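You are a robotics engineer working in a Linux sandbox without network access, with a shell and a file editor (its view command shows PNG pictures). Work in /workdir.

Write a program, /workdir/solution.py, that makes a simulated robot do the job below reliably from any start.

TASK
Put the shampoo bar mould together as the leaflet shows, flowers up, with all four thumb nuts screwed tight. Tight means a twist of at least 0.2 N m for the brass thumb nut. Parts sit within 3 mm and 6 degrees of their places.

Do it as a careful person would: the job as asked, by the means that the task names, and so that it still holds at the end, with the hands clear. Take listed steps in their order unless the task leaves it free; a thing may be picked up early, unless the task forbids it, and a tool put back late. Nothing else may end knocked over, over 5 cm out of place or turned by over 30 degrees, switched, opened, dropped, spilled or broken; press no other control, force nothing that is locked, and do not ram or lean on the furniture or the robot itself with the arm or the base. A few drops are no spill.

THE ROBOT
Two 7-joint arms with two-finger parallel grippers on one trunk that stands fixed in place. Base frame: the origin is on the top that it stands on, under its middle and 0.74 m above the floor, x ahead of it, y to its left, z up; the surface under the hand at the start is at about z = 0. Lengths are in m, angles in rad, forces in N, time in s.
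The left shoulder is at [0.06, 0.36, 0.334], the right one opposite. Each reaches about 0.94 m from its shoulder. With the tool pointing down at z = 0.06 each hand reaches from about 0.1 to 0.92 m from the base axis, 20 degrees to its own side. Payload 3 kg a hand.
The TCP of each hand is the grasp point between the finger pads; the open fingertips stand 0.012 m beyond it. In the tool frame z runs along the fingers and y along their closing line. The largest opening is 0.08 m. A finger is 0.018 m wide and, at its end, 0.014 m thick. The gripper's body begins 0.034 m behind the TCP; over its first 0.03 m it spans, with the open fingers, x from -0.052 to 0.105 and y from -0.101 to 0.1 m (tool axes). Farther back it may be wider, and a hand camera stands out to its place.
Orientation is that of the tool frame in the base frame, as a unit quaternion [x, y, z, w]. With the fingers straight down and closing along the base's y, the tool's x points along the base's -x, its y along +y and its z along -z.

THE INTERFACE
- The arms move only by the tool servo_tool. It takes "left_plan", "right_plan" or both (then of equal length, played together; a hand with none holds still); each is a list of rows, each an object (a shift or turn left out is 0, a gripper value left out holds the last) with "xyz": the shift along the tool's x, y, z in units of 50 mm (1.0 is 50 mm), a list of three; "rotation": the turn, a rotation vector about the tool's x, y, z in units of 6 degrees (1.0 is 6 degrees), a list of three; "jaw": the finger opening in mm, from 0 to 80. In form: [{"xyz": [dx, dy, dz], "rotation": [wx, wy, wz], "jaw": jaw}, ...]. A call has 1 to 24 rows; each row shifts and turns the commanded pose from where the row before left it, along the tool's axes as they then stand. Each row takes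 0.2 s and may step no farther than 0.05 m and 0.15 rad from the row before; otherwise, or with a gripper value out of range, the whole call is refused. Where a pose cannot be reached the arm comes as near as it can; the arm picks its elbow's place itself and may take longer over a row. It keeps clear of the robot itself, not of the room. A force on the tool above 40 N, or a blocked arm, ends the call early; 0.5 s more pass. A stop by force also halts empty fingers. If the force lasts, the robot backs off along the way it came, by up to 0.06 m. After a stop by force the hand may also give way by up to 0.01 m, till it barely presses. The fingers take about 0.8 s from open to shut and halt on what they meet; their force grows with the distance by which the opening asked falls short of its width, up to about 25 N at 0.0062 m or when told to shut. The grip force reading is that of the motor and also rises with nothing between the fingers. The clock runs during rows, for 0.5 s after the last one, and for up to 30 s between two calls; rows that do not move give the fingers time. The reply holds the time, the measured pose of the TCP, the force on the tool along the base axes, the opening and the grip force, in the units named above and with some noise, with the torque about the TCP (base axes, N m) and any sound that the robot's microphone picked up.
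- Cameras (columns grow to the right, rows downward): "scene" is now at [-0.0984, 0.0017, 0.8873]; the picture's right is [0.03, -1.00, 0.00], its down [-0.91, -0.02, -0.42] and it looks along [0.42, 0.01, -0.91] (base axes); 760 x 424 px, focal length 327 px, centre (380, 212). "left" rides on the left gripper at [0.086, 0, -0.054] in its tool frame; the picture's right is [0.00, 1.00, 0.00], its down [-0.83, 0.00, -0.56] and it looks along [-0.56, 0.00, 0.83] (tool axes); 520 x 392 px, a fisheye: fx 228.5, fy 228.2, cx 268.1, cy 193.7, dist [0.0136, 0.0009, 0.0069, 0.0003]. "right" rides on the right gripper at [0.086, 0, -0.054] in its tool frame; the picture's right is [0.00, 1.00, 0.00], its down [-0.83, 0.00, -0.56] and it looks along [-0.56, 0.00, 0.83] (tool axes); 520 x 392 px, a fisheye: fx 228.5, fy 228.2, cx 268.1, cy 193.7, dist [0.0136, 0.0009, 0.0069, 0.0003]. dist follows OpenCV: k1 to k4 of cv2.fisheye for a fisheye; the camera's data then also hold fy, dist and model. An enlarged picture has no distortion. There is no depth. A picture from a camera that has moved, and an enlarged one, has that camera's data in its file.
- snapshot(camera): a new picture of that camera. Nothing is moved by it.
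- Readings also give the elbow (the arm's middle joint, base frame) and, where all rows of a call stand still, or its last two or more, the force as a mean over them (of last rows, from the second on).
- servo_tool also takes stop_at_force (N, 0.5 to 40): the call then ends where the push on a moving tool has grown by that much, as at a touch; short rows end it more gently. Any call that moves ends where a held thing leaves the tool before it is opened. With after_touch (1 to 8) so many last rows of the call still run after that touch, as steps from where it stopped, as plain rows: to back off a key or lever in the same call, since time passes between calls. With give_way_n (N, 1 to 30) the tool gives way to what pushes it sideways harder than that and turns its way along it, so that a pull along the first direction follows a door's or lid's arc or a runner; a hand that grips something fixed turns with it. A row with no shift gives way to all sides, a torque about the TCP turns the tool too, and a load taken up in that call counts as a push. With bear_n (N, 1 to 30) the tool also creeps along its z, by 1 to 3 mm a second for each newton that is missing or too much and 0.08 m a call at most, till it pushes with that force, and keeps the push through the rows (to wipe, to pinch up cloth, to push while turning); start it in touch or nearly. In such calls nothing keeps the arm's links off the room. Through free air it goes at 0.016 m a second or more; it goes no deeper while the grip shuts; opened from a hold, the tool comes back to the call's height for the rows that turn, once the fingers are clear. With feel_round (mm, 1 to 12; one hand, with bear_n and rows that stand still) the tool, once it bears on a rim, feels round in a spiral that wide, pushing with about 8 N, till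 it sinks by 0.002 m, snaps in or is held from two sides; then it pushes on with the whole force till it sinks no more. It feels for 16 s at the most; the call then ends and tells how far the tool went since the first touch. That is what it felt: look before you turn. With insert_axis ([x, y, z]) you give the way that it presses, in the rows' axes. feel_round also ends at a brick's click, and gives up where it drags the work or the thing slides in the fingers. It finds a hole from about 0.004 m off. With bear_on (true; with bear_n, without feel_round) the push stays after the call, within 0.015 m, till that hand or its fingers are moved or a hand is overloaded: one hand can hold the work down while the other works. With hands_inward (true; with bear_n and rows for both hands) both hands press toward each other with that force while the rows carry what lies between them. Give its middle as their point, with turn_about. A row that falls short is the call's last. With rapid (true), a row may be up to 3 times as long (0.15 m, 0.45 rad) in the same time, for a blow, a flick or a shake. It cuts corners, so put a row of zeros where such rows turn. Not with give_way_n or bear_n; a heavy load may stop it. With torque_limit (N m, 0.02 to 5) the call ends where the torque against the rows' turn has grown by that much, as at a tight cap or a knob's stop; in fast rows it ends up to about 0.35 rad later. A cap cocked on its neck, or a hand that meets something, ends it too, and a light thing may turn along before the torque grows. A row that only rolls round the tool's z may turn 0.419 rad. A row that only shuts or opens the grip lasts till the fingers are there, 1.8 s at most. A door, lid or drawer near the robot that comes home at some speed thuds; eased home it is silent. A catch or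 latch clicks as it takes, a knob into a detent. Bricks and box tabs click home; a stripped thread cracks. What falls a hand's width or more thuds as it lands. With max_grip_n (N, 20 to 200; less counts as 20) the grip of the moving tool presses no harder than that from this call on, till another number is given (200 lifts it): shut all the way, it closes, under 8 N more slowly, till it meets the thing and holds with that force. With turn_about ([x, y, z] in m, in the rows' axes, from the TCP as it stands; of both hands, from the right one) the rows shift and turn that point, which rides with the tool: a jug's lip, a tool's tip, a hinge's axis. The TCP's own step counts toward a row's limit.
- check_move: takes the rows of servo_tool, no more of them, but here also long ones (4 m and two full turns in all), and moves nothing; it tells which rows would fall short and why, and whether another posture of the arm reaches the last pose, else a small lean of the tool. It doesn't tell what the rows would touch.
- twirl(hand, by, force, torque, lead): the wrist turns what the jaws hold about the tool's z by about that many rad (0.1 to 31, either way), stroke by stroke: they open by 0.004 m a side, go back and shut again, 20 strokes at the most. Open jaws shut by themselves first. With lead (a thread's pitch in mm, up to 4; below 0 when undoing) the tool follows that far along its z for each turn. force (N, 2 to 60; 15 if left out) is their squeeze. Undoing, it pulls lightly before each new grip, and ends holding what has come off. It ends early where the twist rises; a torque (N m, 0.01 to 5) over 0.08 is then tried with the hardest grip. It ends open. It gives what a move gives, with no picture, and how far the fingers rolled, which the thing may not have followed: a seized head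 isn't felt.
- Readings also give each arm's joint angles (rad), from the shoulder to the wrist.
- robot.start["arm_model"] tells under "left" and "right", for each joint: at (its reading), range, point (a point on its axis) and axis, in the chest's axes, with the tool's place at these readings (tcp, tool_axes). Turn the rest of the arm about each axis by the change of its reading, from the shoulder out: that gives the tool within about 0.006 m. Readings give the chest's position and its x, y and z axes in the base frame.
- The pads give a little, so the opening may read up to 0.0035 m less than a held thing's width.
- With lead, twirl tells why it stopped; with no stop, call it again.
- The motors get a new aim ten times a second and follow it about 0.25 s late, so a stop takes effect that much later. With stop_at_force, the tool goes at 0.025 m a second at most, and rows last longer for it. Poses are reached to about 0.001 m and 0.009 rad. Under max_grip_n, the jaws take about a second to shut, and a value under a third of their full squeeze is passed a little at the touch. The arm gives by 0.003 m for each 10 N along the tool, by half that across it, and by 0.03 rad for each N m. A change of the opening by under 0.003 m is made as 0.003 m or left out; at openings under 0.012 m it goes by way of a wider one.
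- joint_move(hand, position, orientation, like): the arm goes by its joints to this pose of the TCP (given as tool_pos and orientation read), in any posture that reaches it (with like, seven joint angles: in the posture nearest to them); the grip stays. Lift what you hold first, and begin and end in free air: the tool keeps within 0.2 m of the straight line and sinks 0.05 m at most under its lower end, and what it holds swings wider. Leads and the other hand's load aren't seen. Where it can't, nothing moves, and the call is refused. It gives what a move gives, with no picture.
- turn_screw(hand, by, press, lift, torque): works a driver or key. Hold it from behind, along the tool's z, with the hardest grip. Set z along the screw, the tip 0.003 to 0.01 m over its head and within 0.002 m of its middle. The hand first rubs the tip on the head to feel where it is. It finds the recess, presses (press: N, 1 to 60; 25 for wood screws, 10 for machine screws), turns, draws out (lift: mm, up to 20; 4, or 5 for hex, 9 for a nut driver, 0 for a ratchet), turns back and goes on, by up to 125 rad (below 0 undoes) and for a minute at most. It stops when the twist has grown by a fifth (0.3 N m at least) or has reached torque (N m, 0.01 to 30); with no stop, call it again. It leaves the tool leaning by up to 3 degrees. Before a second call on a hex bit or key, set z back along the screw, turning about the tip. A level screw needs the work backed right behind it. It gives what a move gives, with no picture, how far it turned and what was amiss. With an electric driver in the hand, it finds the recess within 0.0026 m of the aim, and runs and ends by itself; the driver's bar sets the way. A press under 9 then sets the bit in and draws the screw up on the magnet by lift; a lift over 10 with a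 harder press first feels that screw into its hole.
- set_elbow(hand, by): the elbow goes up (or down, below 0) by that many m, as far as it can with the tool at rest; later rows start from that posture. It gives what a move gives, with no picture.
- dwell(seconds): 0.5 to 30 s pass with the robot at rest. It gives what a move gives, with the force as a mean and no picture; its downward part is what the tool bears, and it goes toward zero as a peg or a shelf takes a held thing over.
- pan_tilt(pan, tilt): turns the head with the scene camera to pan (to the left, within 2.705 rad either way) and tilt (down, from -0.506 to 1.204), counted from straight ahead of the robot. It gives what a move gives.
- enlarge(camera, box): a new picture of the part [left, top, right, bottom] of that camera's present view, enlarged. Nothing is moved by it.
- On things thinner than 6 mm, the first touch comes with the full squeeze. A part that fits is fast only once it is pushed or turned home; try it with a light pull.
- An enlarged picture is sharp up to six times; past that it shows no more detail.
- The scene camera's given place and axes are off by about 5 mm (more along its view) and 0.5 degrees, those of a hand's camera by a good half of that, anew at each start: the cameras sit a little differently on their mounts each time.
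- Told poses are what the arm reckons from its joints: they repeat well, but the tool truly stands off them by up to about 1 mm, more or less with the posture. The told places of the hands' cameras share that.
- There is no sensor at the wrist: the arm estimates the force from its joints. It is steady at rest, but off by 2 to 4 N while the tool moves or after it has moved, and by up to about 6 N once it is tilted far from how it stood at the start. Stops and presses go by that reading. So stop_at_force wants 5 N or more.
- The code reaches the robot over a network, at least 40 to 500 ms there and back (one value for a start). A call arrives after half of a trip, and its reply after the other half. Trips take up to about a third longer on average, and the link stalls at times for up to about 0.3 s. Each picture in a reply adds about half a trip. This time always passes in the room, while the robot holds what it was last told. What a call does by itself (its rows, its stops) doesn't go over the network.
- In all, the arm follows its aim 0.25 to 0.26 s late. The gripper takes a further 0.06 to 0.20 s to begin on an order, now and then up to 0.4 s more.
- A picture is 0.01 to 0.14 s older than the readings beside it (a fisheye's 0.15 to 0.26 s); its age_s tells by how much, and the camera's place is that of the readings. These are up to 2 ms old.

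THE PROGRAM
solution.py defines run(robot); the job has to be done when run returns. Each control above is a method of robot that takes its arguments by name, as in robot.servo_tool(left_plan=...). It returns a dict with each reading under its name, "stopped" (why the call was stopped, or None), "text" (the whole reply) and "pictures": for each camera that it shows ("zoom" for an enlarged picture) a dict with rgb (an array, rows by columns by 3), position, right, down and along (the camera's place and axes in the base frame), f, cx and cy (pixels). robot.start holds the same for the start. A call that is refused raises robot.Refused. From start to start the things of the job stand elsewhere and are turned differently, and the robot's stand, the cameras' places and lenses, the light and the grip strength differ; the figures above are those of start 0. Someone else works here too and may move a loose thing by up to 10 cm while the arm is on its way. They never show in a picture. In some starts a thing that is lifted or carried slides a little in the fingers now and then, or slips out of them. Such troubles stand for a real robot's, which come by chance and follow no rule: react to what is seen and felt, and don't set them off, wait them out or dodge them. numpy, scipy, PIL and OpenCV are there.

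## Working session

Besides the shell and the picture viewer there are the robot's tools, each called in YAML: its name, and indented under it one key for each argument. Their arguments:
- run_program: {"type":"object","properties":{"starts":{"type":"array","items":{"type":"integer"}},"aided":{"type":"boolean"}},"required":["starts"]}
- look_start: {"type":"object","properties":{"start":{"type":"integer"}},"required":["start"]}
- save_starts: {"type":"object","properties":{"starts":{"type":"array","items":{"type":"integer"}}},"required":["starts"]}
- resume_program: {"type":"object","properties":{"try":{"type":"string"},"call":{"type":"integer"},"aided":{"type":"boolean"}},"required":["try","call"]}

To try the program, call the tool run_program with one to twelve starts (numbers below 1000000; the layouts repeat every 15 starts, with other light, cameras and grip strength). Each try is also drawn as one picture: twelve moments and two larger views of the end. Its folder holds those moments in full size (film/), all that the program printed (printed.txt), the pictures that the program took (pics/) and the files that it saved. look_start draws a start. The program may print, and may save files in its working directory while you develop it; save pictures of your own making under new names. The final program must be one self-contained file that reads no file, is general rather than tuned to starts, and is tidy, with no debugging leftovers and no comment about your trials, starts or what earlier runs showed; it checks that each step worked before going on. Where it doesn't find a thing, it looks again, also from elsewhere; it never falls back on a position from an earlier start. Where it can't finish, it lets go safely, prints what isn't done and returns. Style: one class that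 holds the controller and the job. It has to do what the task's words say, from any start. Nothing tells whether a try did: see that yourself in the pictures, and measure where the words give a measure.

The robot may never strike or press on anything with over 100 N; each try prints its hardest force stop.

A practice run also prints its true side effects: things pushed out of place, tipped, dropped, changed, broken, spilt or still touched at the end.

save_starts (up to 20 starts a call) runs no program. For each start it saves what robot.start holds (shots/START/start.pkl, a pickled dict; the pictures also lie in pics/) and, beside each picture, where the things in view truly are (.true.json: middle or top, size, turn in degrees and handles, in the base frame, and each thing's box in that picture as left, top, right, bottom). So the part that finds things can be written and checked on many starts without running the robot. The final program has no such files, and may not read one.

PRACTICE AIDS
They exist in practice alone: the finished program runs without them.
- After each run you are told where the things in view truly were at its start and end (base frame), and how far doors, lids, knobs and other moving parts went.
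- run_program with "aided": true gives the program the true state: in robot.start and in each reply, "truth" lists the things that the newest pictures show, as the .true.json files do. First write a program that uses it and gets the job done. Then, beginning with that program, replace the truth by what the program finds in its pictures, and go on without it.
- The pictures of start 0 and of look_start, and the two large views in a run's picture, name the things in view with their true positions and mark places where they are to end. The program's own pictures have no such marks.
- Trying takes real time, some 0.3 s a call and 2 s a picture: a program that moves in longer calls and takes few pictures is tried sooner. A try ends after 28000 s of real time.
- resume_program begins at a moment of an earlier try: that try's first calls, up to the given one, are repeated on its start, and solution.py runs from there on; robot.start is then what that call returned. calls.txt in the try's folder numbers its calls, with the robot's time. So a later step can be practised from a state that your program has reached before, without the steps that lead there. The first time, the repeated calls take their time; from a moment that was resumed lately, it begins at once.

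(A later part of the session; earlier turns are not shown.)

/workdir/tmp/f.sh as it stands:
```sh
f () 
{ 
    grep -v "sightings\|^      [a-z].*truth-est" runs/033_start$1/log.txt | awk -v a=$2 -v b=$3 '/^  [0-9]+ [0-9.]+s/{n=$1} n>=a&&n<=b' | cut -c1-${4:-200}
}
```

```bash
cd /workdir; . tmp/f.sh; f 181 262 312 200 | grep "measure_base\|measure_seated\|TAKE\|proud\|STOP" | cut -c1-190; grep MOUNT runs/033_start181/log.txt; f 181 369 385 200 | grep "measure_base\|measure_held\|STOP" | cut -c1-190; cat src/c_edges.py | sed -n 100,218p
```

```text
    fit#365 v83 measure_base base [283.3 110.5   8.7 -83.9   0.    0.1] d [-1.   0.4  0.5  0.  -0.1 -0.1] sup 0.83 sure 0.81 n 726 truth-est [ 0.9  1.5 -0.7] yaw 0.9 tilt 0
    fit#369 v84 measure_base base [283.2 110.3   8.9 -83.8  -0.1   0.2] d [-0.  -0.2  0.7 -0.1 -0.3  0.1] sup 0.85 sure 0.84 n 971 truth-est [ 1.   1.6 -0.9] yaw 0.8 tilt 0
    fit#373 v85 measure_base base [283.1 110.7   8.8 -83.8  -0.5   0.8] d [-0.1  0.4  0.6 -0.4 -0.8 -0. ] sup 0.83 sure 0.79 n 942 truth-est [ 1.6  1.  -0.7] yaw 0.8 tilt 1
    fit#377 v86 measure_base base [283.3 110.5   8.9 -83.8   0.    0.2] d [ 0.2 -0.2  0.7  0.  -0.2  0. ] sup 0.78 sure 0.71 n 1125 truth-est [ 0.8  1.5 -0.8] yaw 0.8 tilt 0
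    fit#378 v86 measure_seated clamp bar [272.1 210.6  73.6   5.6  -0.5  -0.4] d [-0.2  0.6 -2.4 -0.4 -0.4 -0.6] sup 0.96 sure 0.93 n 195 truth-est [-0.   0.3  0.4] yaw 0.4 tilt 0
    proud -1.1
TAKE clamp bar [381.5 503.5   8.1   6.6  -0.2   0.1] left grip [  0.   0.  17. 180.   0.   0.] roll 0 cost 3.7 open 34/34 drop 0.0 goal [293.9  11.   75.1   6.2  -0.2   0. ]
TAKE clamp bar [379.2 504.4   7.9   7.   -0.4  -5.2] left grip [ 0.  0. 17.  0.  0.  0.] roll 0 cost 2.8 open 34/34 drop 0.0 goal [ 293.9   11.    75.1 -173.8    0.2   -0. ]
    fit#387 v90 measure_base base [283.9 110.8   8.2 -83.4   0.    0. ] d [ 0.6  0.2  0.   0.  -0.   0.4] sup 0.83 sure 0.82 n 757 truth-est [ 0.1  1.3 -0.2] yaw 0.4 tilt 0
    fit#391 v91 measure_base base [284.1 110.7   8.5 -83.4  -0.1   0.1] d [ 0.2 -0.1  0.3 -0.1 -0.1 -0. ] sup 0.79 sure 0.69 n 979 truth-est [-0.   1.2 -0.4] yaw 0.4 tilt 0
  295 474.4s servo l [ 295.2    9.9  115.4 -173.2    0.1    0. ] w 19.7 F [-1.9  0.5 -0.6] T [-0.15, -0.14, 0.06] {'stop_at_force': 8} STOP stopped in row 6 (left hand): the force on the too
    fit#395 v92 measure_base base [284.  110.6   8.6 -83.4  -0.1   0.1] d [-0.2 -0.1  0.4 -0.  -0.1 -0. ] sup 0.80 sure 0.69 n 946 truth-est [ 0.1  1.3 -0.5] yaw 0.4 tilt 0
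    fit#399 v93 measure_base base [284.  110.7   8.5 -83.4  -0.1   0.1] d [ 0.1  0.1  0.3 -0.1 -0.1  0. ] sup 0.79 sure 0.69 n 978 truth-est [ 0.1  1.3 -0.5] yaw 0.4 tilt 0
  301 480.4s servo l [ 294.8    9.7  115.2 -173.2    0.1    0.8] w 19.7 F [-2.5  1.5  1.4] T [-0.17, -0.26, 0.13] {'stop_at_force': 8} STOP stopped in row 5 (left hand): the force on the too
    fit#403 v94 measure_base base [284.2 110.7   8.4 -83.4  -0.1   0.1] d [ 0.2  0.   0.2 -0.  -0.1 -0. ] sup 0.80 sure 0.69 n 945 truth-est [-0.2  1.3 -0.4] yaw 0.4 tilt 0
    fit#407 v95 measure_base base [283.9 110.7   8.4 -83.4  -0.1   0.1] d [-0.4 -0.   0.2 -0.1 -0.1  0. ] sup 0.79 sure 0.70 n 975 truth-est [ 0.2  1.3 -0.4] yaw 0.4 tilt 0
  307 486.8s servo l [ 295.6   10.3  115.2 -173.2    0.1   -0.5] w 19.7 F [-1.9  0.4 -1.3] T [0.01, -0.27, 0.04] {'stop_at_force': 8} STOP stopped in row 7 (left hand): the force on the tool
    fit#411 v96 measure_base base [284.1 110.5   8.6 -83.4  -0.1   0.1] d [ 0.3 -0.2  0.4 -0.1 -0.1 -0. ] sup 0.80 sure 0.69 n 947 truth-est [-0.1  1.4 -0.5] yaw 0.4 tilt 0
    fit#415 v97 measure_base base [284.  110.8   8.4 -83.4  -0.1   0.1] d [-0.2  0.3  0.2 -0.1 -0.1 -0. ] sup 0.78 sure 0.68 n 978 truth-est [ 0.1  1.1 -0.4] yaw 0.4 tilt 0
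MOUNT left [-2.3 -1.9  2.2 -0.1 -0.2 -0.2] [283.9 112.2   8.2 -83.5  -0.   -0. ]
MOUNT right [ 1.2 -1.3  5.2  0.   0.   0.3] [284.1 111.    8.2 -83.9   0.    0. ]
    fit#591 v116 measure_base base [283.5 110.4   8.9 -83.4   0.2  -0. ] d [-1.1 -0.2  0.7  0.2  0.1  0.5] sup 0.80 sure 0.79 n 710 truth-est [ 0.5  1.8 -0.8] yaw 0.4 tilt 0
    fit#592 v116 measure_held clamp bar [ 295.    10.5  193.  -174.     0.9    0. ] d [-0.1 -0.6  0.4 -0.  -0.4 -0.1] sup 0.81 sure 0.80 n 148 truth-est [0.1 0.5 0. ] yaw -0.0 tilt 1
    fit#593 v116 measure_held clamp bar [ 295.    10.5  193.  -174.     0.9    0. ] d [-0.  -0.6  0.4 -0.  -0.4 -0.1] sup 0.81 sure 0.81 n 148 truth-est [0.1 0.5 0. ] yaw -0.0 tilt 1
    fit#594 v116 measure_held clamp bar [ 295.    10.5  193.  -174.     0.9    0. ] d [-0.  -0.6  0.4 -0.  -0.4 -0.1] sup 0.81 sure 0.81 n 148 truth-est [0.1 0.5 0. ] yaw -0.0 tilt 1
    fit#595 v117 measure_base base [283.7 110.6   8.5 -83.4   0.2   0. ] d [ 0.3  0.2  0.3  0.2  0.  -0. ] sup 0.72 sure 0.65 n 910 truth-est [ 0.3  1.5 -0.4] yaw 0.4 tilt 0
    fit#596 v117 measure_held clamp bar [ 294.5   10.4  106.4 -173.5   -0.3   -0.2] d [ 0.1 -0.5  0.2  0.  -0.3 -0.1] sup 0.92 sure 0.91 n 148 truth-est [0.4 0.6 0.6] yaw 0.5 tilt 0
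    fit#597 v117 measure_held clamp bar [ 294.5   10.4  106.4 -173.5   -0.3   -0.2] d [ 0.1 -0.5  0.2  0.  -0.3 -0.1] sup 0.92 sure 0.91 n 148 truth-est [0.5 0.6 0.6] yaw 0.5 tilt 0
    fit#598 v117 measure_held clamp bar [ 294.5   10.4  106.4 -173.5   -0.3   -0.2] d [ 0.1 -0.5  0.2  0.  -0.3 -0.1] sup 0.92 sure 0.91 n 148 truth-est [0.4 0.6 0.6] yaw 0.5 tilt 0
  376 582.5s servo l [295.5  11.6 113.9   6.4   0.1   0.2] w 19.7 F [-1.7  1.2 -2.3] T [-0.04, -0.24, -0.06] {'stop_at_force': 8} STOP stopped in row 5 (left hand): the force on the tool cha
    fit#599 v118 measure_base base [284.  110.5   8.4 -83.4   0.2   0. ] d [ 0.3 -0.1  0.2  0.2 -0.   0.1] sup 0.73 sure 0.63 n 864 truth-est [-0.   1.6 -0.4] yaw 0.4 tilt 0
    fit#600 v118 measure_held clamp bar [ 295.4   11.1   96.7 -173.4    0.1   -0.2] d [ 0.1 -0.5  0.2  0.  -0.3 -0.1] sup 0.95 sure 0.96 n 148 truth-est [-0.4  0.9  0.3] yaw 0.4 tilt 0
    fit#601 v118 measure_held clamp bar [ 295.4   11.1   96.7 -173.4    0.1   -0.2] d [ 0.1 -0.5  0.2  0.  -0.3 -0.1] sup 0.95 sure 0.96 n 148 truth-est [-0.4  0.9  0.3] yaw 0.4 tilt 0
    fit#602 v118 measure_held clamp bar [ 295.4   11.1   96.7 -173.4    0.1   -0.2] d [ 0.1 -0.5  0.2  0.  -0.2 -0.1] sup 0.95 sure 0.96 n 148 truth-est [-0.4  0.9  0.3] yaw 0.4 tilt 0
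    fit#603 v119 measure_base base [284.1 110.3   8.5 -83.4   0.2   0. ] d [ 0.1 -0.3  0.3  0.2 -0.  -0. ] sup 0.70 sure 0.62 n 911 truth-est [-0.1  1.9 -0.5] yaw 0.4 tilt 0
    fit#604 v119 measure_held clamp bar [ 295.7   11.   106.  -173.5    0.1   -0.2] d [ 0.1 -0.5  0.1  0.  -0.2 -0.1] sup 0.91 sure 0.91 n 148 truth-est [-0.6  0.   0. ] yaw -0.5 tilt 0
    fit#605 v119 measure_held clamp bar [ 295.7   11.   106.  -173.5    0.2   -0.2] d [ 0.1 -0.5  0.1  0.  -0.3 -0.1] sup 0.91 sure 0.91 n 148 truth-est [-0.6  0.   0. ] yaw -0.5 tilt 0
    fit#606 v119 measure_held clamp bar [ 295.7   11.   106.  -173.5    0.2   -0.2] d [ 0.1 -0.5  0.1  0.  -0.3 -0.1] sup 0.91 sure 0.91 n 148 truth-est [-0.6  0.   0. ] yaw -0.5 tilt 0
  382 588.6s servo l [295.7  10.8 114.8   6.4   0.1  -0.6] w 19.7 F [-2.8 -0.1  1.5] T [0.06, 0.1, 0.03] {'stop_at_force': 8} STOP stopped in row 5 (left hand): the force on the tool changed
    fit#607 v120 measure_base base [284.1 110.5   8.3 -83.4   0.2   0. ] d [-0.   0.2  0.1  0.2 -0.   0. ] sup 0.72 sure 0.63 n 859 truth-est [-0.1  1.7 -0.3] yaw 0.4 tilt 0
    fit#608 v120 measure_held clamp bar [ 295.6   10.1   97.7 -173.5    0.1    0.6] d [ 0.1 -0.5  0.1  0.  -0.2 -0.1] sup 0.92 sure 0.92 n 148 truth-est [-0.6  0.9  0.3] yaw -0.5 tilt 1
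    fit#609 v120 measure_held clamp bar [ 295.6   10.1   97.7 -173.5    0.1    0.6] d [ 0.1 -0.5  0.1  0.  -0.2 -0.1] sup 0.92 sure 0.92 n 148 truth-est [-0.6  0.9  0.3] yaw -0.5 tilt 1
    fit#610 v120 measure_held clamp bar [ 295.6   10.1   97.7 -173.5    0.1    0.6] d [ 0.1 -0.5  0.1  0.  -0.2 -0.1] sup 0.92 sure 0.92 n 148 truth-est [-0.6  0.9  0.3] yaw -0.5 tilt 1
    fit#611 v121 measure_base base [283.8 110.6   8.3 -83.4   0.2   0.1] d [-0.3  0.1  0.1  0.2 -0.  -0. ] sup 0.73 sure 0.66 n 892 truth-est [ 0.2  1.6 -0.3] yaw 0.4 tilt 0
    fit#612 v121 measure_held clamp bar [ 295.4   10.3  106.  -173.5    0.1   -0.2] d [ 0.1 -0.5  0.1  0.  -0.3 -0.1] sup 0.92 sure 0.93 n 148 truth-est [-0.4  0.7  0. ] yaw -0.5 tilt 0
    fit#613 v121 measure_held clamp bar [ 295.4   10.3  105.9 -173.5    0.2   -0.2] d [ 0.1 -0.5  0.1  0.  -0.3 -0.1] sup 0.92 sure 0.93 n 148 truth-est [-0.4  0.7  0.1] yaw -0.5 tilt 0
    fit#614 v121 measure_held clamp bar [ 295.4   10.3  105.9 -173.5    0.1   -0.2] d [ 0.1 -0.5  0.1  0.  -0.3 -0.1] sup 0.92 sure 0.93 n 148 truth-est [-0.4  0.7  0.1] yaw -0.5 tilt 0
    """For each sample, the offset of the likeliest edge in pixels and how sure that edge is."""
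    profile = contrast(view, edges, reach)
    offsets = np.arange(-reach, reach + STEP / 2, STEP)[1:-1]
    before, middle, after = profile[:, :-2], profile[:, 1:-1], profile[:, 2:]
    peaks = np.where((middle > before) & (middle >= after), middle, 0)
    best = (np.sqrt(peaks) * np.exp(-(offsets / reach) ** 2)).argmax(1)
    before, middle, after, peak = (values[np.arange(len(best)), best]
                                   for values in (before, middle, after, peaks))
    fine = np.clip((after - before) / (2 * (2 * middle - before - after) + 1e-9), -0.5, 0.5)
    return offsets[best] + STEP * fine, certainty(peak)


def leverage(edges, axes, about):
    """Pixels that each sample moves across its edge for each component of a twist."""
    return np.hstack([edges.pull @ axes, np.cross(edges.points - about, edges.pull) @ axes])


def best_twist(profile, rates, weight, doubt):
    """The twist within the doubt that lays the samples on the most edges, by random search."""
    generator = np.random.default_rng(0)
    rows, middle = np.arange(len(profile)), profile.shape[1] // 2
    padded = np.pad(certainty(profile), ((0, 0), (1, 1))).astype(np.float32)
    scans = np.vstack([np.diag(doubt) * share for share in np.linspace(-2, 2, 60)])
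    seeds, width = np.zeros((1, 6)), 1.0
    for blur in (5.0, 3.0, 2.0, 1.0):
        table = cv2.GaussianBlur(padded, (0, 1), blur)
        tries = seeds[generator.integers(len(seeds), size=1000)]
        tries = np.vstack([seeds, seeds[0] + scans, tries + generator.normal(size=tries.shape) * doubt * width])
        columns = np.clip((tries @ rates.T / STEP).round().astype(int) + middle + 1,
                          0, padded.shape[1] - 1)
        score = table[rows, columns] @ weight * (1 - 0.006 * ((tries / doubt) ** 2).sum(1))
        seeds, width = tries[np.argsort(-score)[:12]], width * 0.35
    return seeds[0]


def spread(across, up, tilt, turn):
    """How far a pose may be off, from mm and degrees."""
    return np.array([across * MM, across * MM, up * MM, tilt * DEG, tilt * DEG, turn * DEG])


def fit(views, members, pose, doubt, screens=(), axes=np.eye(3), rough=True):
    """Fit the pose of a rigid group of members, each a (shape, pose in the group), to the views.

    The doubt says how far the pose may be off, along and about the axes.
    """
    doubt, screens = np.array(doubt, float), joined(screens)
    middle = apply(members[0][1], members[0][0].middle)
    drift = np.zeros(6)

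    def edges_in(view):
        return visible_edges(view, [(form, pose @ at) for form, at in members], screens)

    for scale in (1.0, 0.4) if rough else ():
        seen = [edges_in(view) for view in views]
        rates = np.vstack([leverage(edges, axes, apply(pose, middle)) for edges in seen])
        if len(rates) < 8:
            break
        reach = int(np.clip(2 * scale * np.linalg.norm(rates * doubt, axis=1).max(), 4, 70))
        profile = np.vstack([contrast(view, edges, reach) for view, edges in zip(views, seen)])
        weight = np.concatenate([edges.weight for edges in seen])
        thin = slice(None, None, len(rates) // 500 + 1)
        twist = best_twist(profile[thin], rates[thin], weight[thin], doubt * scale)
        pose, drift = nudged(pose, twist, axes, apply(pose, middle)), drift + twist
    for reach in (4, 3, 2.5, 2.5):
        seen = [edges_in(view) for view in views]
        rates = np.vstack([leverage(edges, axes, apply(pose, middle)) for edges in seen])
        offset, sure = np.hstack([nearest_edges(view, edges, reach)
                                  for view, edges in zip(views, seen)])
        weight = np.concatenate([edges.weight for edges in seen])
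        twist = robust_step(rates, offset, weight * sure, reach / 4, drift, doubt)
        pose, drift = nudged(pose, twist, axes, apply(pose, middle)), drift + twist
    agree = sure * (np.abs(offset - rates @ twist) < 1.2)
    share = weight[:, None] * rates ** 2
    return Record(pose=pose, amount=weight.sum(), support=agree @ weight / (weight.sum() + 1e-9),
                  by_axis=agree @ share / (share.sum(0) + 1e-9))


def first_good(fits, margin):
    """The best borne out of some fits, where each has to beat the one before it by a margin."""
    return fits[np.argmax([found.support - margin * index for index, found in enumerate(fits)])]


def robust_step(rates, offset, weight, tolerance, drift, doubt):
    """The step that best explains the offsets, with outliers damped and the doubt as a prior."""
    step = np.zeros(len(doubt))
    for _ in range(5):
        trust = weight / (1 + ((offset - rates @ step) / tolerance) ** 2)
        knowledge = rates.T @ (rates * trust[:, None]) + np.diag(doubt ** -2.0)
        step = np.linalg.solve(knowledge, rates.T @ (trust * offset) - drift / doubt ** 2)
    return step


def fit_mount(views, members, pose):
    """The correction of a hand camera's told pose that makes its views of one thing agree."""
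    doubt = np.array([4 * MM] * 3 + [0.5 * DEG] * 3
                      + [20 * MM, 20 * MM, 0.05 * MM, 0.05 * DEG, 0.05 * DEG, 5 * DEG])
    fits = [fit([view], members, pose, spread(5, 3, 0.3, 1.5)) for view in views]
    seen = [visible_edges(view, [(form, found.pose @ at) for form, at in members], joined([]))
            for view, found in zip(views, fits)]
    matches = [nearest_edges(view, edges, 2.5) for view, edges in zip(views, seen)]
    weight = np.concatenate([edges.weight * sure for edges, (_, sure) in zip(seen, matches)])
    mount, drift = np.eye(4), np.zeros(12)
    for tolerance in (20, 3, 1, 0.7):
        rates, misses = [], []
        for view, found, edges, (offset, _) in zip(views, fits, seen, matches):
            camera = changed(view, pose=view.pose @ mount)
            now = Record(pull=edges.pull, points=apply(pose @ inverse(found.pose), edges.points))
            misses.append(offset + ((edges.pixels - project(camera, now.points)) * edges.normal).sum(1))
            rates.append(np.hstack([-leverage(now, camera.pose[:3, :3], camera.pose[:3, 3]),
                                    leverage(now, np.eye(3), pose[:3, 3])]))
        rates, misses = np.vstack(rates), np.concatenate(misses)
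        step = robust_step(rates, misses, weight, tolerance, drift, doubt)
        mount = mount @ nudged(np.eye(4), step[:6], np.eye(3), np.zeros(3))
        pose, drift = nudged(pose, step[6:], np.eye(3), pose[:3, 3]), drift + step
    agree = np.abs(misses - rates @ step) < 1.2
    return Record(mount=mount, pose=pose, agreement=agree @ weight / (weight.sum() + 1e-9),
                  support=min(found.support for found in fits))
```

```bash
cd /workdir; wc -l src/*.py; cat build.sh; cat tmp/ed.py; ls
```

```text
   136 src/a_geometry.py
   245 src/b_shapes.py
   218 src/c_edges.py
   230 src/d_search.py
   163 src/e_arm.py
   982 src/m_job.py
   132 src/y_log.py
  2106 total
#!/bin/bash
# build.sh log|final|extra.py [state.pkl]
cd /workdir
case $1 in
 log) cat src/[a-x]_*.py src/y_log.py > solution.py;;
 final) cat src/[a-x]_*.py > solution.py;;
 *) cat src/[a-x]_*.py src/y_log.py $1 > solution.py
    [ -n "$2" ] && python -c "
import base64,zlib,sys
print('BLOB = %r' % base64.b64encode(zlib.compress(open('$2','rb').read())).decode())" >> solution.py;;
esac
python -c "import ast;ast.parse(open('solution.py').read())" && wc -l solution.py
def sub(f,a,b):
    s=open(f).read(); assert s.count(a)==1,(f,a,s.count(a)); open(f,'w').write(s.replace(a,b))
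M='/workdir/src/m_job.py'
build.sh
dev.py
kin.py
lib0.py
mont.py
pics
plantest.py
rect.py
runs
shots
show.py
solution.py
src
start0
t1.py
t10.py
t11.py
t12.py
t13.py
t14.py
t15.py
t16.py
t17.py
t18.py
t19.py
t2.py
t20.py
t21.py
t22.py
t23.py
t24.py
t25.py
t26.py
t27.py
t3.py
t4.py
t5.py
t6.py
t7.py
t8.py
t9.py
tmp
```

```bash
cd /workdir; sed -n 1,420p src/m_job.py
```

```text
# ---------------------------------------------------------------- the controller and the job

TRAVEL_HEIGHT = 0.21
MIDDLE = np.array([0.33, 0, 0.3])
LOOKOUTS = [
    Record(at=(0.27, 0, 0.25), yaw=-180, xs=[(20, 400)], ys=[(-300, 30), (-30, 300)]),
    Record(at=(0.42, 0.37, 0.365), yaw=-100, xs=[(0, 330), (290, 600)], ys=[(-100, 280), (240, 560)]),
]
MEETING = (0.42, 0, 0.32)
BACKED_OFF = frame([0, 0, -0.12])
PLAY = 7 * MM
HOVER = 0.06
NEAR = 0.025
TIPPED = 8 * DEG
DITHERS = [np.array([0.8 * along * MM, 0.5 * across * MM, 0, 1.5 * across * DEG, 0, 0])
           for along, across in ((0, 0), (0.6, 0.5), (-0.6, -0.5), (-1, 1), (1, -1), (0, 0.25), (0, -0.25),
                                 (-0.6, 0.75), (0.6, -0.75))]
THREAD_PITCH = 1 * MM
ROLL_STEP = 0.415
NUT_OPENING = 34 * MM
SLACK = 0.8 * MM
TIGHT = 0.24
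ATTEMPTS = 8
SURE, LIKELY, FAINT = 0.72, 0.58, 0.35


def in_hand(kind, hand, grip, lay):
    """A part in the fingers, with its pose in the tool frame and the pose that it lay in before."""
    return Record(kind=kind, hand=hand, pose=inverse(grip), gripped=inverse(grip), lay=lay, troubles=0)


class MouldAssembler:
    """Moves the arms, keeps track of the parts and does the leaflet's steps in their order.

    A step that goes wrong raises RuntimeError; the hand then withdraws, the bench is surveyed
    anew and the step is planned again from what is seen.
    """

    def __init__(self, robot):
        self.robot, self.reading = robot, robot.start
        self.arms = {hand: make_arm(robot.start, hand) for hand in HANDS}
        self.body = {other(hand): joined([HEAD_POST, keep_out(arm), parked_boxes(arm, 0.022)])
                     for hand, arm in self.arms.items()}
        self.head_error = np.eye(4)
        self.working = None
        self.held = None
        self.room = None
        self.base = None
        self.holders = joined([])
        self.loose = []
        self.fitted = 0
        self.refused = []
        self.mistaken = []
        self.stalls = self.twisted = 0

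    # ------------------------------------------------------------ moving

    def call(self, control, **arguments):
        try:
            reply = getattr(self.robot, control)(**arguments)
        except self.robot.Refused as refusal:
            self.reading = self.robot.dwell(seconds=0.5)
            for hand in HANDS:
                self.arms[hand].aim = self.tool(hand)
            raise RuntimeError(f"{control} was refused: {refusal}") from refusal
        if "left_tool_pos" in reply:
            self.reading = reply
        return reply

    def tool(self, hand):
        turn = Rotation.from_quat(self.reading[hand + "_orientation"]).as_matrix()
        return pose_of(turn.T, self.reading[hand + "_tool_pos"])

    def opening(self, hand):
        return self.reading[hand + "_grip_width"]

    def angles(self, hand):
        return np.array(self.reading[hand + "_joint angles"])

    def servo(self, hand, rows, **options):
        """Play some rows. Tells whether nothing stopped them and none fell short."""
        reply = self.call("servo_tool", **{hand + "_plan": rows}, **options)
        return not reply["stopped"] and "out of reach" not in reply["text"]

    def slide(self, hand, target, step=0.04, rest=0, jaw=None, **options):
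        """Move in a straight line, then stand for some rows. Tells whether the hand got there.

        The rows count from the pose last commanded, so that the servo's errors don't add up.
        """
        arm = self.arms[hand]
        start, move = arm.aim, inverse(arm.aim) @ target
        shift, turn = move[:3, 3], Rotation.from_matrix(move[:3, :3]).as_rotvec()
        count = min(int(max(np.linalg.norm(shift) / step, np.linalg.norm(turn) / 0.12)) + 1, 24 - rest)
        rows = [{"xyz": (Rotation.from_rotvec(-turn * index / count).apply(shift)
                         / count / 0.05).tolist(), "rotation": (turn / count / (6 * DEG)).tolist()}
                for index in range(count)] + still_rows(rest)
        if jaw is not None:
            rows[0].update(jaw_row(jaw))
        free = self.servo(hand, rows, **options)
        if not free:
            done = (inverse(start) @ self.tool(hand))[:3, 3] @ shift / (shift @ shift + 1e-6)
            target = nudged(start, done * np.r_[shift, turn], start[:3, :3], start[:3, 3])
        arrived = apart(self.tool(hand), target, 0.08) < 6 * MM
        arm.aim = target if arrived else self.tool(hand)
        return arrived and free

    def reach(self, hand, target, **options):
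        """Slide to a pose that has to be reached."""
        if not self.slide(hand, target, **options):
            self.refused.append((hand, target))
            raise RuntimeError("the hand was held up on its way")

    def overhead(self, hand, tool):
        """A pose at travelling height over this one, moved clear of the robot if need be, or None."""
        arm, fixtures = self.arms[hand], self.room.fixtures if self.room else joined([])
        rise = max(TRAVEL_HEIGHT - tool[2, 3], 0) * UP
        ways = unit(np.array([tool[:3, 3] - arm.points[1], MIDDLE - tool[:3, 3], -tool[:3, 2]]) * [1, 1, 0])
        for aside in [0 * UP] + [length * way for length in (0.03, 0.06, 0.1, 0.14) for way in ways]:
            pose = shifted(tool, rise + aside)
            angles = posture(arm, pose)
            if angles is not None and min(
                    gap(joined([placed(PALM, pose), limbs(arm, angles)]), self.body[hand]),
                    gap(placed(PALM, pose), arm.pedestal), gap(upper_bend(arm, angles), fixtures)) > 5 * MM:
                return pose
        return None

    def set_joints(self, hand, angles):
        arm = self.arms[hand]
        pose = forward(arm, angles)[0]
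        reply = self.call("joint_move", hand=hand, position=pose[:3, 3].tolist(),
                          orientation=Rotation.from_matrix(pose[:3, :3]).as_quat().tolist(),
                          like=angles.tolist())
        arm.aim = self.tool(hand) if reply["stopped"] else pose
        if reply["stopped"]:
            raise RuntimeError("the arm was held up on its way")

    def swing(self, hand, end):
        """Go by the joints through free air, by way of the bench's middle where that is clearer."""
        arm, obstacles = self.arms[hand], self.obstacles(hand)
        load = joined([PALM, fingers(self.opening(hand)), self.held_boxes(hand, np.eye(4))])
        start, middle = self.angles(hand), posture(arm, frame(MIDDLE, -arm.side * 50 * DEG) @ DOWNWARD)
        middle[6] = (start[6] + end[6]) / 2

        def room(route):
            return min(gap(placed(load, forward(arm, angles)[0]), obstacles)
                       for first, last in zip([start] + route, route)
                       for angles in np.linspace(first, last, 10)[1:-1])

        for angles in max([[end], [middle, end]], key=room):
            self.set_joints(hand, angles)

    def rise(self, hand):
        aim = self.arms[hand].aim
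        if aim[2, 3] < TRAVEL_HEIGHT - 0.02:
            above = self.overhead(hand, aim)
            self.reach(hand, shifted(aim, HOVER * UP) if above is None else above, step=0.045)

    def park(self, hand):
        arm = self.arms[hand]
        rest = forward(arm, REST)[0]
        if apart(self.tool(hand), rest, 0.05) > 0.02:
            self.rise(hand)
            try:
                self.swing(hand, REST)
            except RuntimeError:
                self.slide(hand, shifted(arm.aim, 0.1 * unit((rest - arm.aim)[:3, 3])))
                self.swing(hand, REST)

    def travel(self, hand, target):
        """Bring the hand over the target at travelling height, with the other arm out of the way."""
        above = self.overhead(hand, target)
        if above is None:
            raise RuntimeError("a pose is out of reach")
        self.park(other(hand))
        self.working = hand
        self.rise(hand)
        try:
            self.swing(hand, posture(self.arms[hand], above))
        except RuntimeError:
            self.refused.append((hand, target))
            raise

    # ------------------------------------------------------------ what is where

    def mould(self):
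        """The base and what is fitted to it, as (shape, pose on the base)."""
        return [(SHAPES["base"], np.eye(4))] + [(SHAPES[seat.kind], seat.pose)
                                                for seat in SEATS[:self.fitted]]

    def mould_boxes(self):
        if self.base is None:
            return joined([])
        return joined(placed(form.boxes, self.base @ at) for form, at in self.mould())

    def loose_boxes(self, without=None):
        return joined(boxes_of(part) for part in self.loose if part is not without)

    def things(self, without=None):
        return joined([self.mould_boxes(), self.loose_boxes(without)])

    def supports(self, kind, without=None):
        """What a part may lie on. The holders count once the dividers have left them."""
        vacant = fallen(kind) or not any("divider" in seat.kind for seat in SEATS[self.fitted:])
        return joined([self.room.bench, self.things(without)] + ([self.holders] if vacant else []))

    def carries(self, hand):
        return self.held is not None and self.held.hand == hand

    def held_boxes(self, hand, tool):
        return placed(boxes_of(self.held), tool) if self.carries(hand) else joined([])

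    def obstacles(self, hand, without=None):
        """What stands in this hand's way once the other arm is parked; the bench is left out."""
        return joined([self.body[hand], self.holders, self.things(without)]
                      + ([self.room.fixtures] if self.room else []))

    def missing(self, kind):
        """How many parts of a kind are still needed and not known of."""
        known = self.loose + ([self.held] if self.held else [])
        return (sum(seat.kind == proper(kind) for seat in SEATS[self.fitted:])
                - sum(proper(part.kind) == proper(kind) for part in known))

    def proud(self, seat, pose):
        """How high a part at this pose stands over its seat, at its higher end."""
        ends = np.outer([-0.5, 0.5], SHAPES[seat.kind].size * [1, 0, 0])
        return apply(inverse(self.base @ seat.pose) @ pose, ends)[:, 2].max()

    # ------------------------------------------------------------ looking

    def enlarge(self, camera, lens, boxes):
        pixels = project(lens, corners(boxes).reshape(-1, 3))
        low = np.clip(pixels.min(0), 0, lens.size - 40)
        high = np.clip(pixels.max(0), low + 40, lens.size)
        box = [int(value) for value in (*low, *high)]
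        return make_view(self.call("enlarge", camera=camera, box=box)["pictures"]["zoom"])

    def look(self, hand, at=None):
        """A view from a hand's camera, enlarged round some boxes if they are given."""
        arm = self.arms[hand]
        if at is None:
            view = make_view(self.call("snapshot", camera=hand)["pictures"][hand])
        else:
            view = self.enlarge(hand, changed(arm.lens, pose=self.tool(hand) @ arm.camera), at)
        view.tool = self.tool(hand)
        view.tool[:3, :3] = view.pose[:3, :3] @ arm.camera[:3, :3].T
        view.pose = view.tool @ arm.camera @ arm.mount
        view.screens = placed(joined([fingers(self.opening(hand)), PALM[:2]]), view.tool, MM)
        return view

    def head_sight(self):
        """The whole bench as the head sees it, with the arms out of the way."""
        for hand in sorted(HANDS, key=lambda hand: hand != self.working):
            self.park(hand)
        lens = make_lens(self.call("snapshot", camera="scene")["pictures"]["scene"])
        views = [self.enlarge("scene", lens, blocks([(*x, *y, 0, 0)]))
                 for x in ((-20, 330), (290, 640)) for y in ((-560, 70), (30, 660))]
        return make_sight([changed(view, pose=inverse(self.head_error) @ view.pose) for view in views])

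    def hand_sight(self, hand, lookout):
        """A stretch of the bench as a hand sees it. Lookouts are mirrored for the right hand."""
        side = self.arms[hand].side
        self.travel(hand, frame(lookout.at * np.array([1, side, 1]), side * lookout.yaw * DEG) @ DOWNWARD)
        self.servo(hand, [jaw_row(WIDE_OPEN)])
        return make_sight([self.look(hand, blocks([(*x, *side * np.array(y), 0, 0)]))
                           for x in lookout.xs for y in lookout.ys])

    def find_base(self, sight):
        """Look for the base where it was last seen, then anywhere, turned as little as may be."""
        def near(pose):
            return fit(sight.views, self.mould(), on_mat(pose), spread(5, 0.4, 0.2, 2))

        known = self.base is not None
        found = known and near(self.base)
        if not found or sureness(found) < 0.6:
            before = heading(self.base) if known else 0
            fits = [near(frame(pose[:3, 3], before + wrap(heading(pose) - before, np.pi)))
                    for pose in likely_places(sight, "base", FLOORS[0], 4, joined([]))]
            found = max(fits, key=sureness, default=None)
        if not found or sureness(found) < 0.5:
            raise RuntimeError("the base isn't seen")
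        self.base = found.pose

    def admit(self, part):
        """Count a part among the loose ones if one is missing and nothing else is in its place."""
        overlap = min(SHAPES[part.kind].size[1] / 2 - 4 * MM, 5 * MM)
        wanted = (self.missing(part.kind) > 0 and gap(boxes_of(part), self.things()) > -overlap
                  and not any(ghost.kind == part.kind and apart(ghost.pose, part.pose, 0.02) < 6 * MM
                              for ghost in self.mistaken))
        if wanted:
            self.loose.append(part)
        return wanted

    def look_alikes(self, kind, floor):
        """The known things that a search for a kind of part at this height could take for one."""
        alike = [boxes_of(part) for part in self.loose if PAINT[part.kind] == PAINT[kind]]
        alike += [placed(SHAPES[seat.kind].boxes, self.base @ seat.pose) for seat in SEATS[:self.fitted]
                  if PAINT[seat.kind] == PAINT[kind]]
        if floor == FLOORS[0] and PAINT[kind] != "brass":
            alike.append(self.mould_boxes())
        if PAINT[kind] == "pale":
            alike += [self.room.leaflet] + [placed(parked_boxes(arm, 0), np.eye(4), 0.015)
                                            for arm in self.arms.values()]
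        return joined(alike)

    def sightings(self, sight, kind, floor):
        """The parts of a kind that may lie at about this height, each with how sure that is."""
        form, supports, eye = SHAPES[kind], self.supports(kind), sight.views[0].pose[:3, 3]
        for place in likely_places(sight, kind, floor, 12, self.look_alikes(kind, floor)):
            slant = (eye - place[:3, 3]) * [1, 1, 0] / (eye[2] - floor - form.size[2])
            starts = [shifted(pose, slant * (pose[2, 3] - floor)) for start in turned(kind, place)
                      for pose in resting_poses(form, start, supports) if floor == FLOORS[0] or raised(pose)]
            found = starts and fit_resting(sight.views, form, starts, 5, [self.things()])
            if found and paint_share(sight, kind, found.pose) > 0.5:
                yield Record(kind=kind, pose=found.pose, sure=sureness(found))

    def find_parts(self, sight, kinds):
        """Search the bench for the missing parts, then the tops of things. Gives the unsure sightings."""
        unsure = []
        for floor, kind in itertools.product(FLOORS, kinds):
            for _ in range(self.missing(kind)):
                for part in self.sightings(sight, kind, floor):
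                    if part.sure > (SURE if fallen(kind) or raised(part.pose) else LIKELY) and self.admit(part):
                        break
                    unsure.append(part)
                else:
                    break
        return unsure

    def survey(self, sight, tipped_kinds=()):
        """Find the base and the loose parts anew; the hands look for what the head doesn't see.

        Unsure sightings count last. As only the nuts are of brass, a faint one of these will do.
        """
        self.find_base(sight)
        remembered = [part for part in self.loose if not raised(part.pose)]
        self.loose = [part for part in self.loose if raised(part.pose)]
        unsure = self.find_parts(sight, KINDS)
        for part in remembered:
            self.admit(part)
        unsure += self.find_parts(sight, tipped_kinds)
        for lookout, hand in itertools.product(LOOKOUTS, HANDS[::-1]):
            if any(self.missing(kind) for kind in KINDS) and not self.carries(hand):
                unsure += self.find_parts(self.hand_sight(hand, lookout), [*KINDS, *tipped_kinds])
        for part in sorted(unsure, key=lambda part: 0.1 * fallen(part.kind) - part.sure):
            if part.sure > (FAINT if "nut" in part.kind else LIKELY):
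                self.admit(part)

    def calibrate(self, hand):
        """Learn how the hand's camera sits on its mount from views of the base at several turns."""
        arm, views = self.arms[hand], []
        arm.mount = np.eye(4)
        offset = (self.base[:3, 3] - arm.points[1]) * [1, 1, 0]
        place = arm.points[1] * [1, 1, 0] + unit(offset) * max(np.linalg.norm(offset), 0.34)
        for turn in (-130, -40, 50):
            yaw = np.arctan2(offset[1], offset[0]) + arm.side * turn * DEG
            self.travel(hand, frame(place + TRAVEL_HEIGHT * UP, yaw) @ DOWNWARD)
            views.append(self.look(hand, placed(SHAPES["base"].boxes, self.base, 0.025)))
        rough = fit(views, self.mould(), self.base, spread(10, 0.5, 0.2, 2))
        found = fit_mount(views, self.mould(), on_mat(rough.pose))
        if found.agreement < 0.7 or found.support < 0.5:
            raise RuntimeError("the base isn't seen as it should be")
        arm.mount, self.base = found.mount, found.pose

    def measure_base(self, hand, view, doubt):
        """Correct the base's pose. It may have been turned, and may tip over the mat's edge."""
        def near(start, *doubts):
            return fit([view], self.mould(), start, spread(*doubts),
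                       [self.loose_boxes(), self.held_boxes(hand, view.tool)], rough=doubts[0] > 1)

        found = near(on_mat(self.base), doubt, 0.5, 0.1, doubt / 4)
        if found.support < 0.65:
            found = first_good([found, near(self.base, 2, 0.5, 0.5, 1), near(self.base, 8, 0.5, 0.5, 6)], 0.04)
        if found.support < 0.5:
            raise RuntimeError("the base isn't where it was")
        self.base = found.pose

    def measure_loose(self, view, part, across, steady=False):
        """Correct the pose of a part that lies about. Tells whether it was seen there."""
        form, screens = SHAPES[part.kind], [self.things(part), self.holders]
        starts = [part.pose] + resting_poses(form, part.pose, self.supports(part.kind, part))
        found = fit_resting([view], form, distinct(form, starts), across, screens, steady)
        seen = sureness(found) > (0.3 if "nut" in part.kind else 0.45)
        if seen:
            part.pose = found.pose
        return seen

    def lies_otherwise(self, view, part):
        """Tells whether a close view shows that a part lies another way up, and if so notes that."""
        def rated(kind, starts):
            found = fit_resting([view], SHAPES[kind], starts, 4, [self.things(part), self.holders])
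            return changed(found, kind=kind, likeness=likeness(view, kind, found))

        if not doubles(part.kind) or tilt_of(part.pose) > TIPPED:
            return False
        rival = max((rated(kind, turned(kind, part.pose)) for kind in doubles(part.kind)),
                    key=lambda found: found.likeness)
        if sureness(rival) < 0.45 or rival.likeness < rated(part.kind, [part.pose]).likeness + 0.03:
            return False
        part.kind, part.pose = rival.kind, rival.pose
        return True

    def measure_held(self, view):
        """Find how the part sits in the fingers: as gripped, unless it slid. Tells if it was seen."""
        held, width = self.held, SHAPES[self.held.kind].size[1]
        form = changed(SHAPES[held.kind], middle=apply(inverse(held.gripped), FINGERTIP / 2 * UP))
        along = 1 * MM if width < 6 * MM else 2.5 * MM
        fits = [fit([view], [(form, np.eye(4))], view.tool @ held.gripped,
                    np.array([along, 0.4 * MM, give * MM, 0.4 * DEG, give * DEG, 0.4 * DEG]),
                    [self.mould_boxes()], view.tool[:3, :3])
                for give in (0.5 if width < 15 * MM else 1.5, 4, 8)]
        found = first_good(fits, 0.08)
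        if found.support < 0.4:
            return False
        held.pose = inverse(view.tool) @ found.pose
        if found is not fits[0]:
            held.gripped = held.pose
        return True

    def measure_seated(self, hand, seat, doubt):
        """The pose of the part in a seat, which its guides hold in place but for its height."""
```

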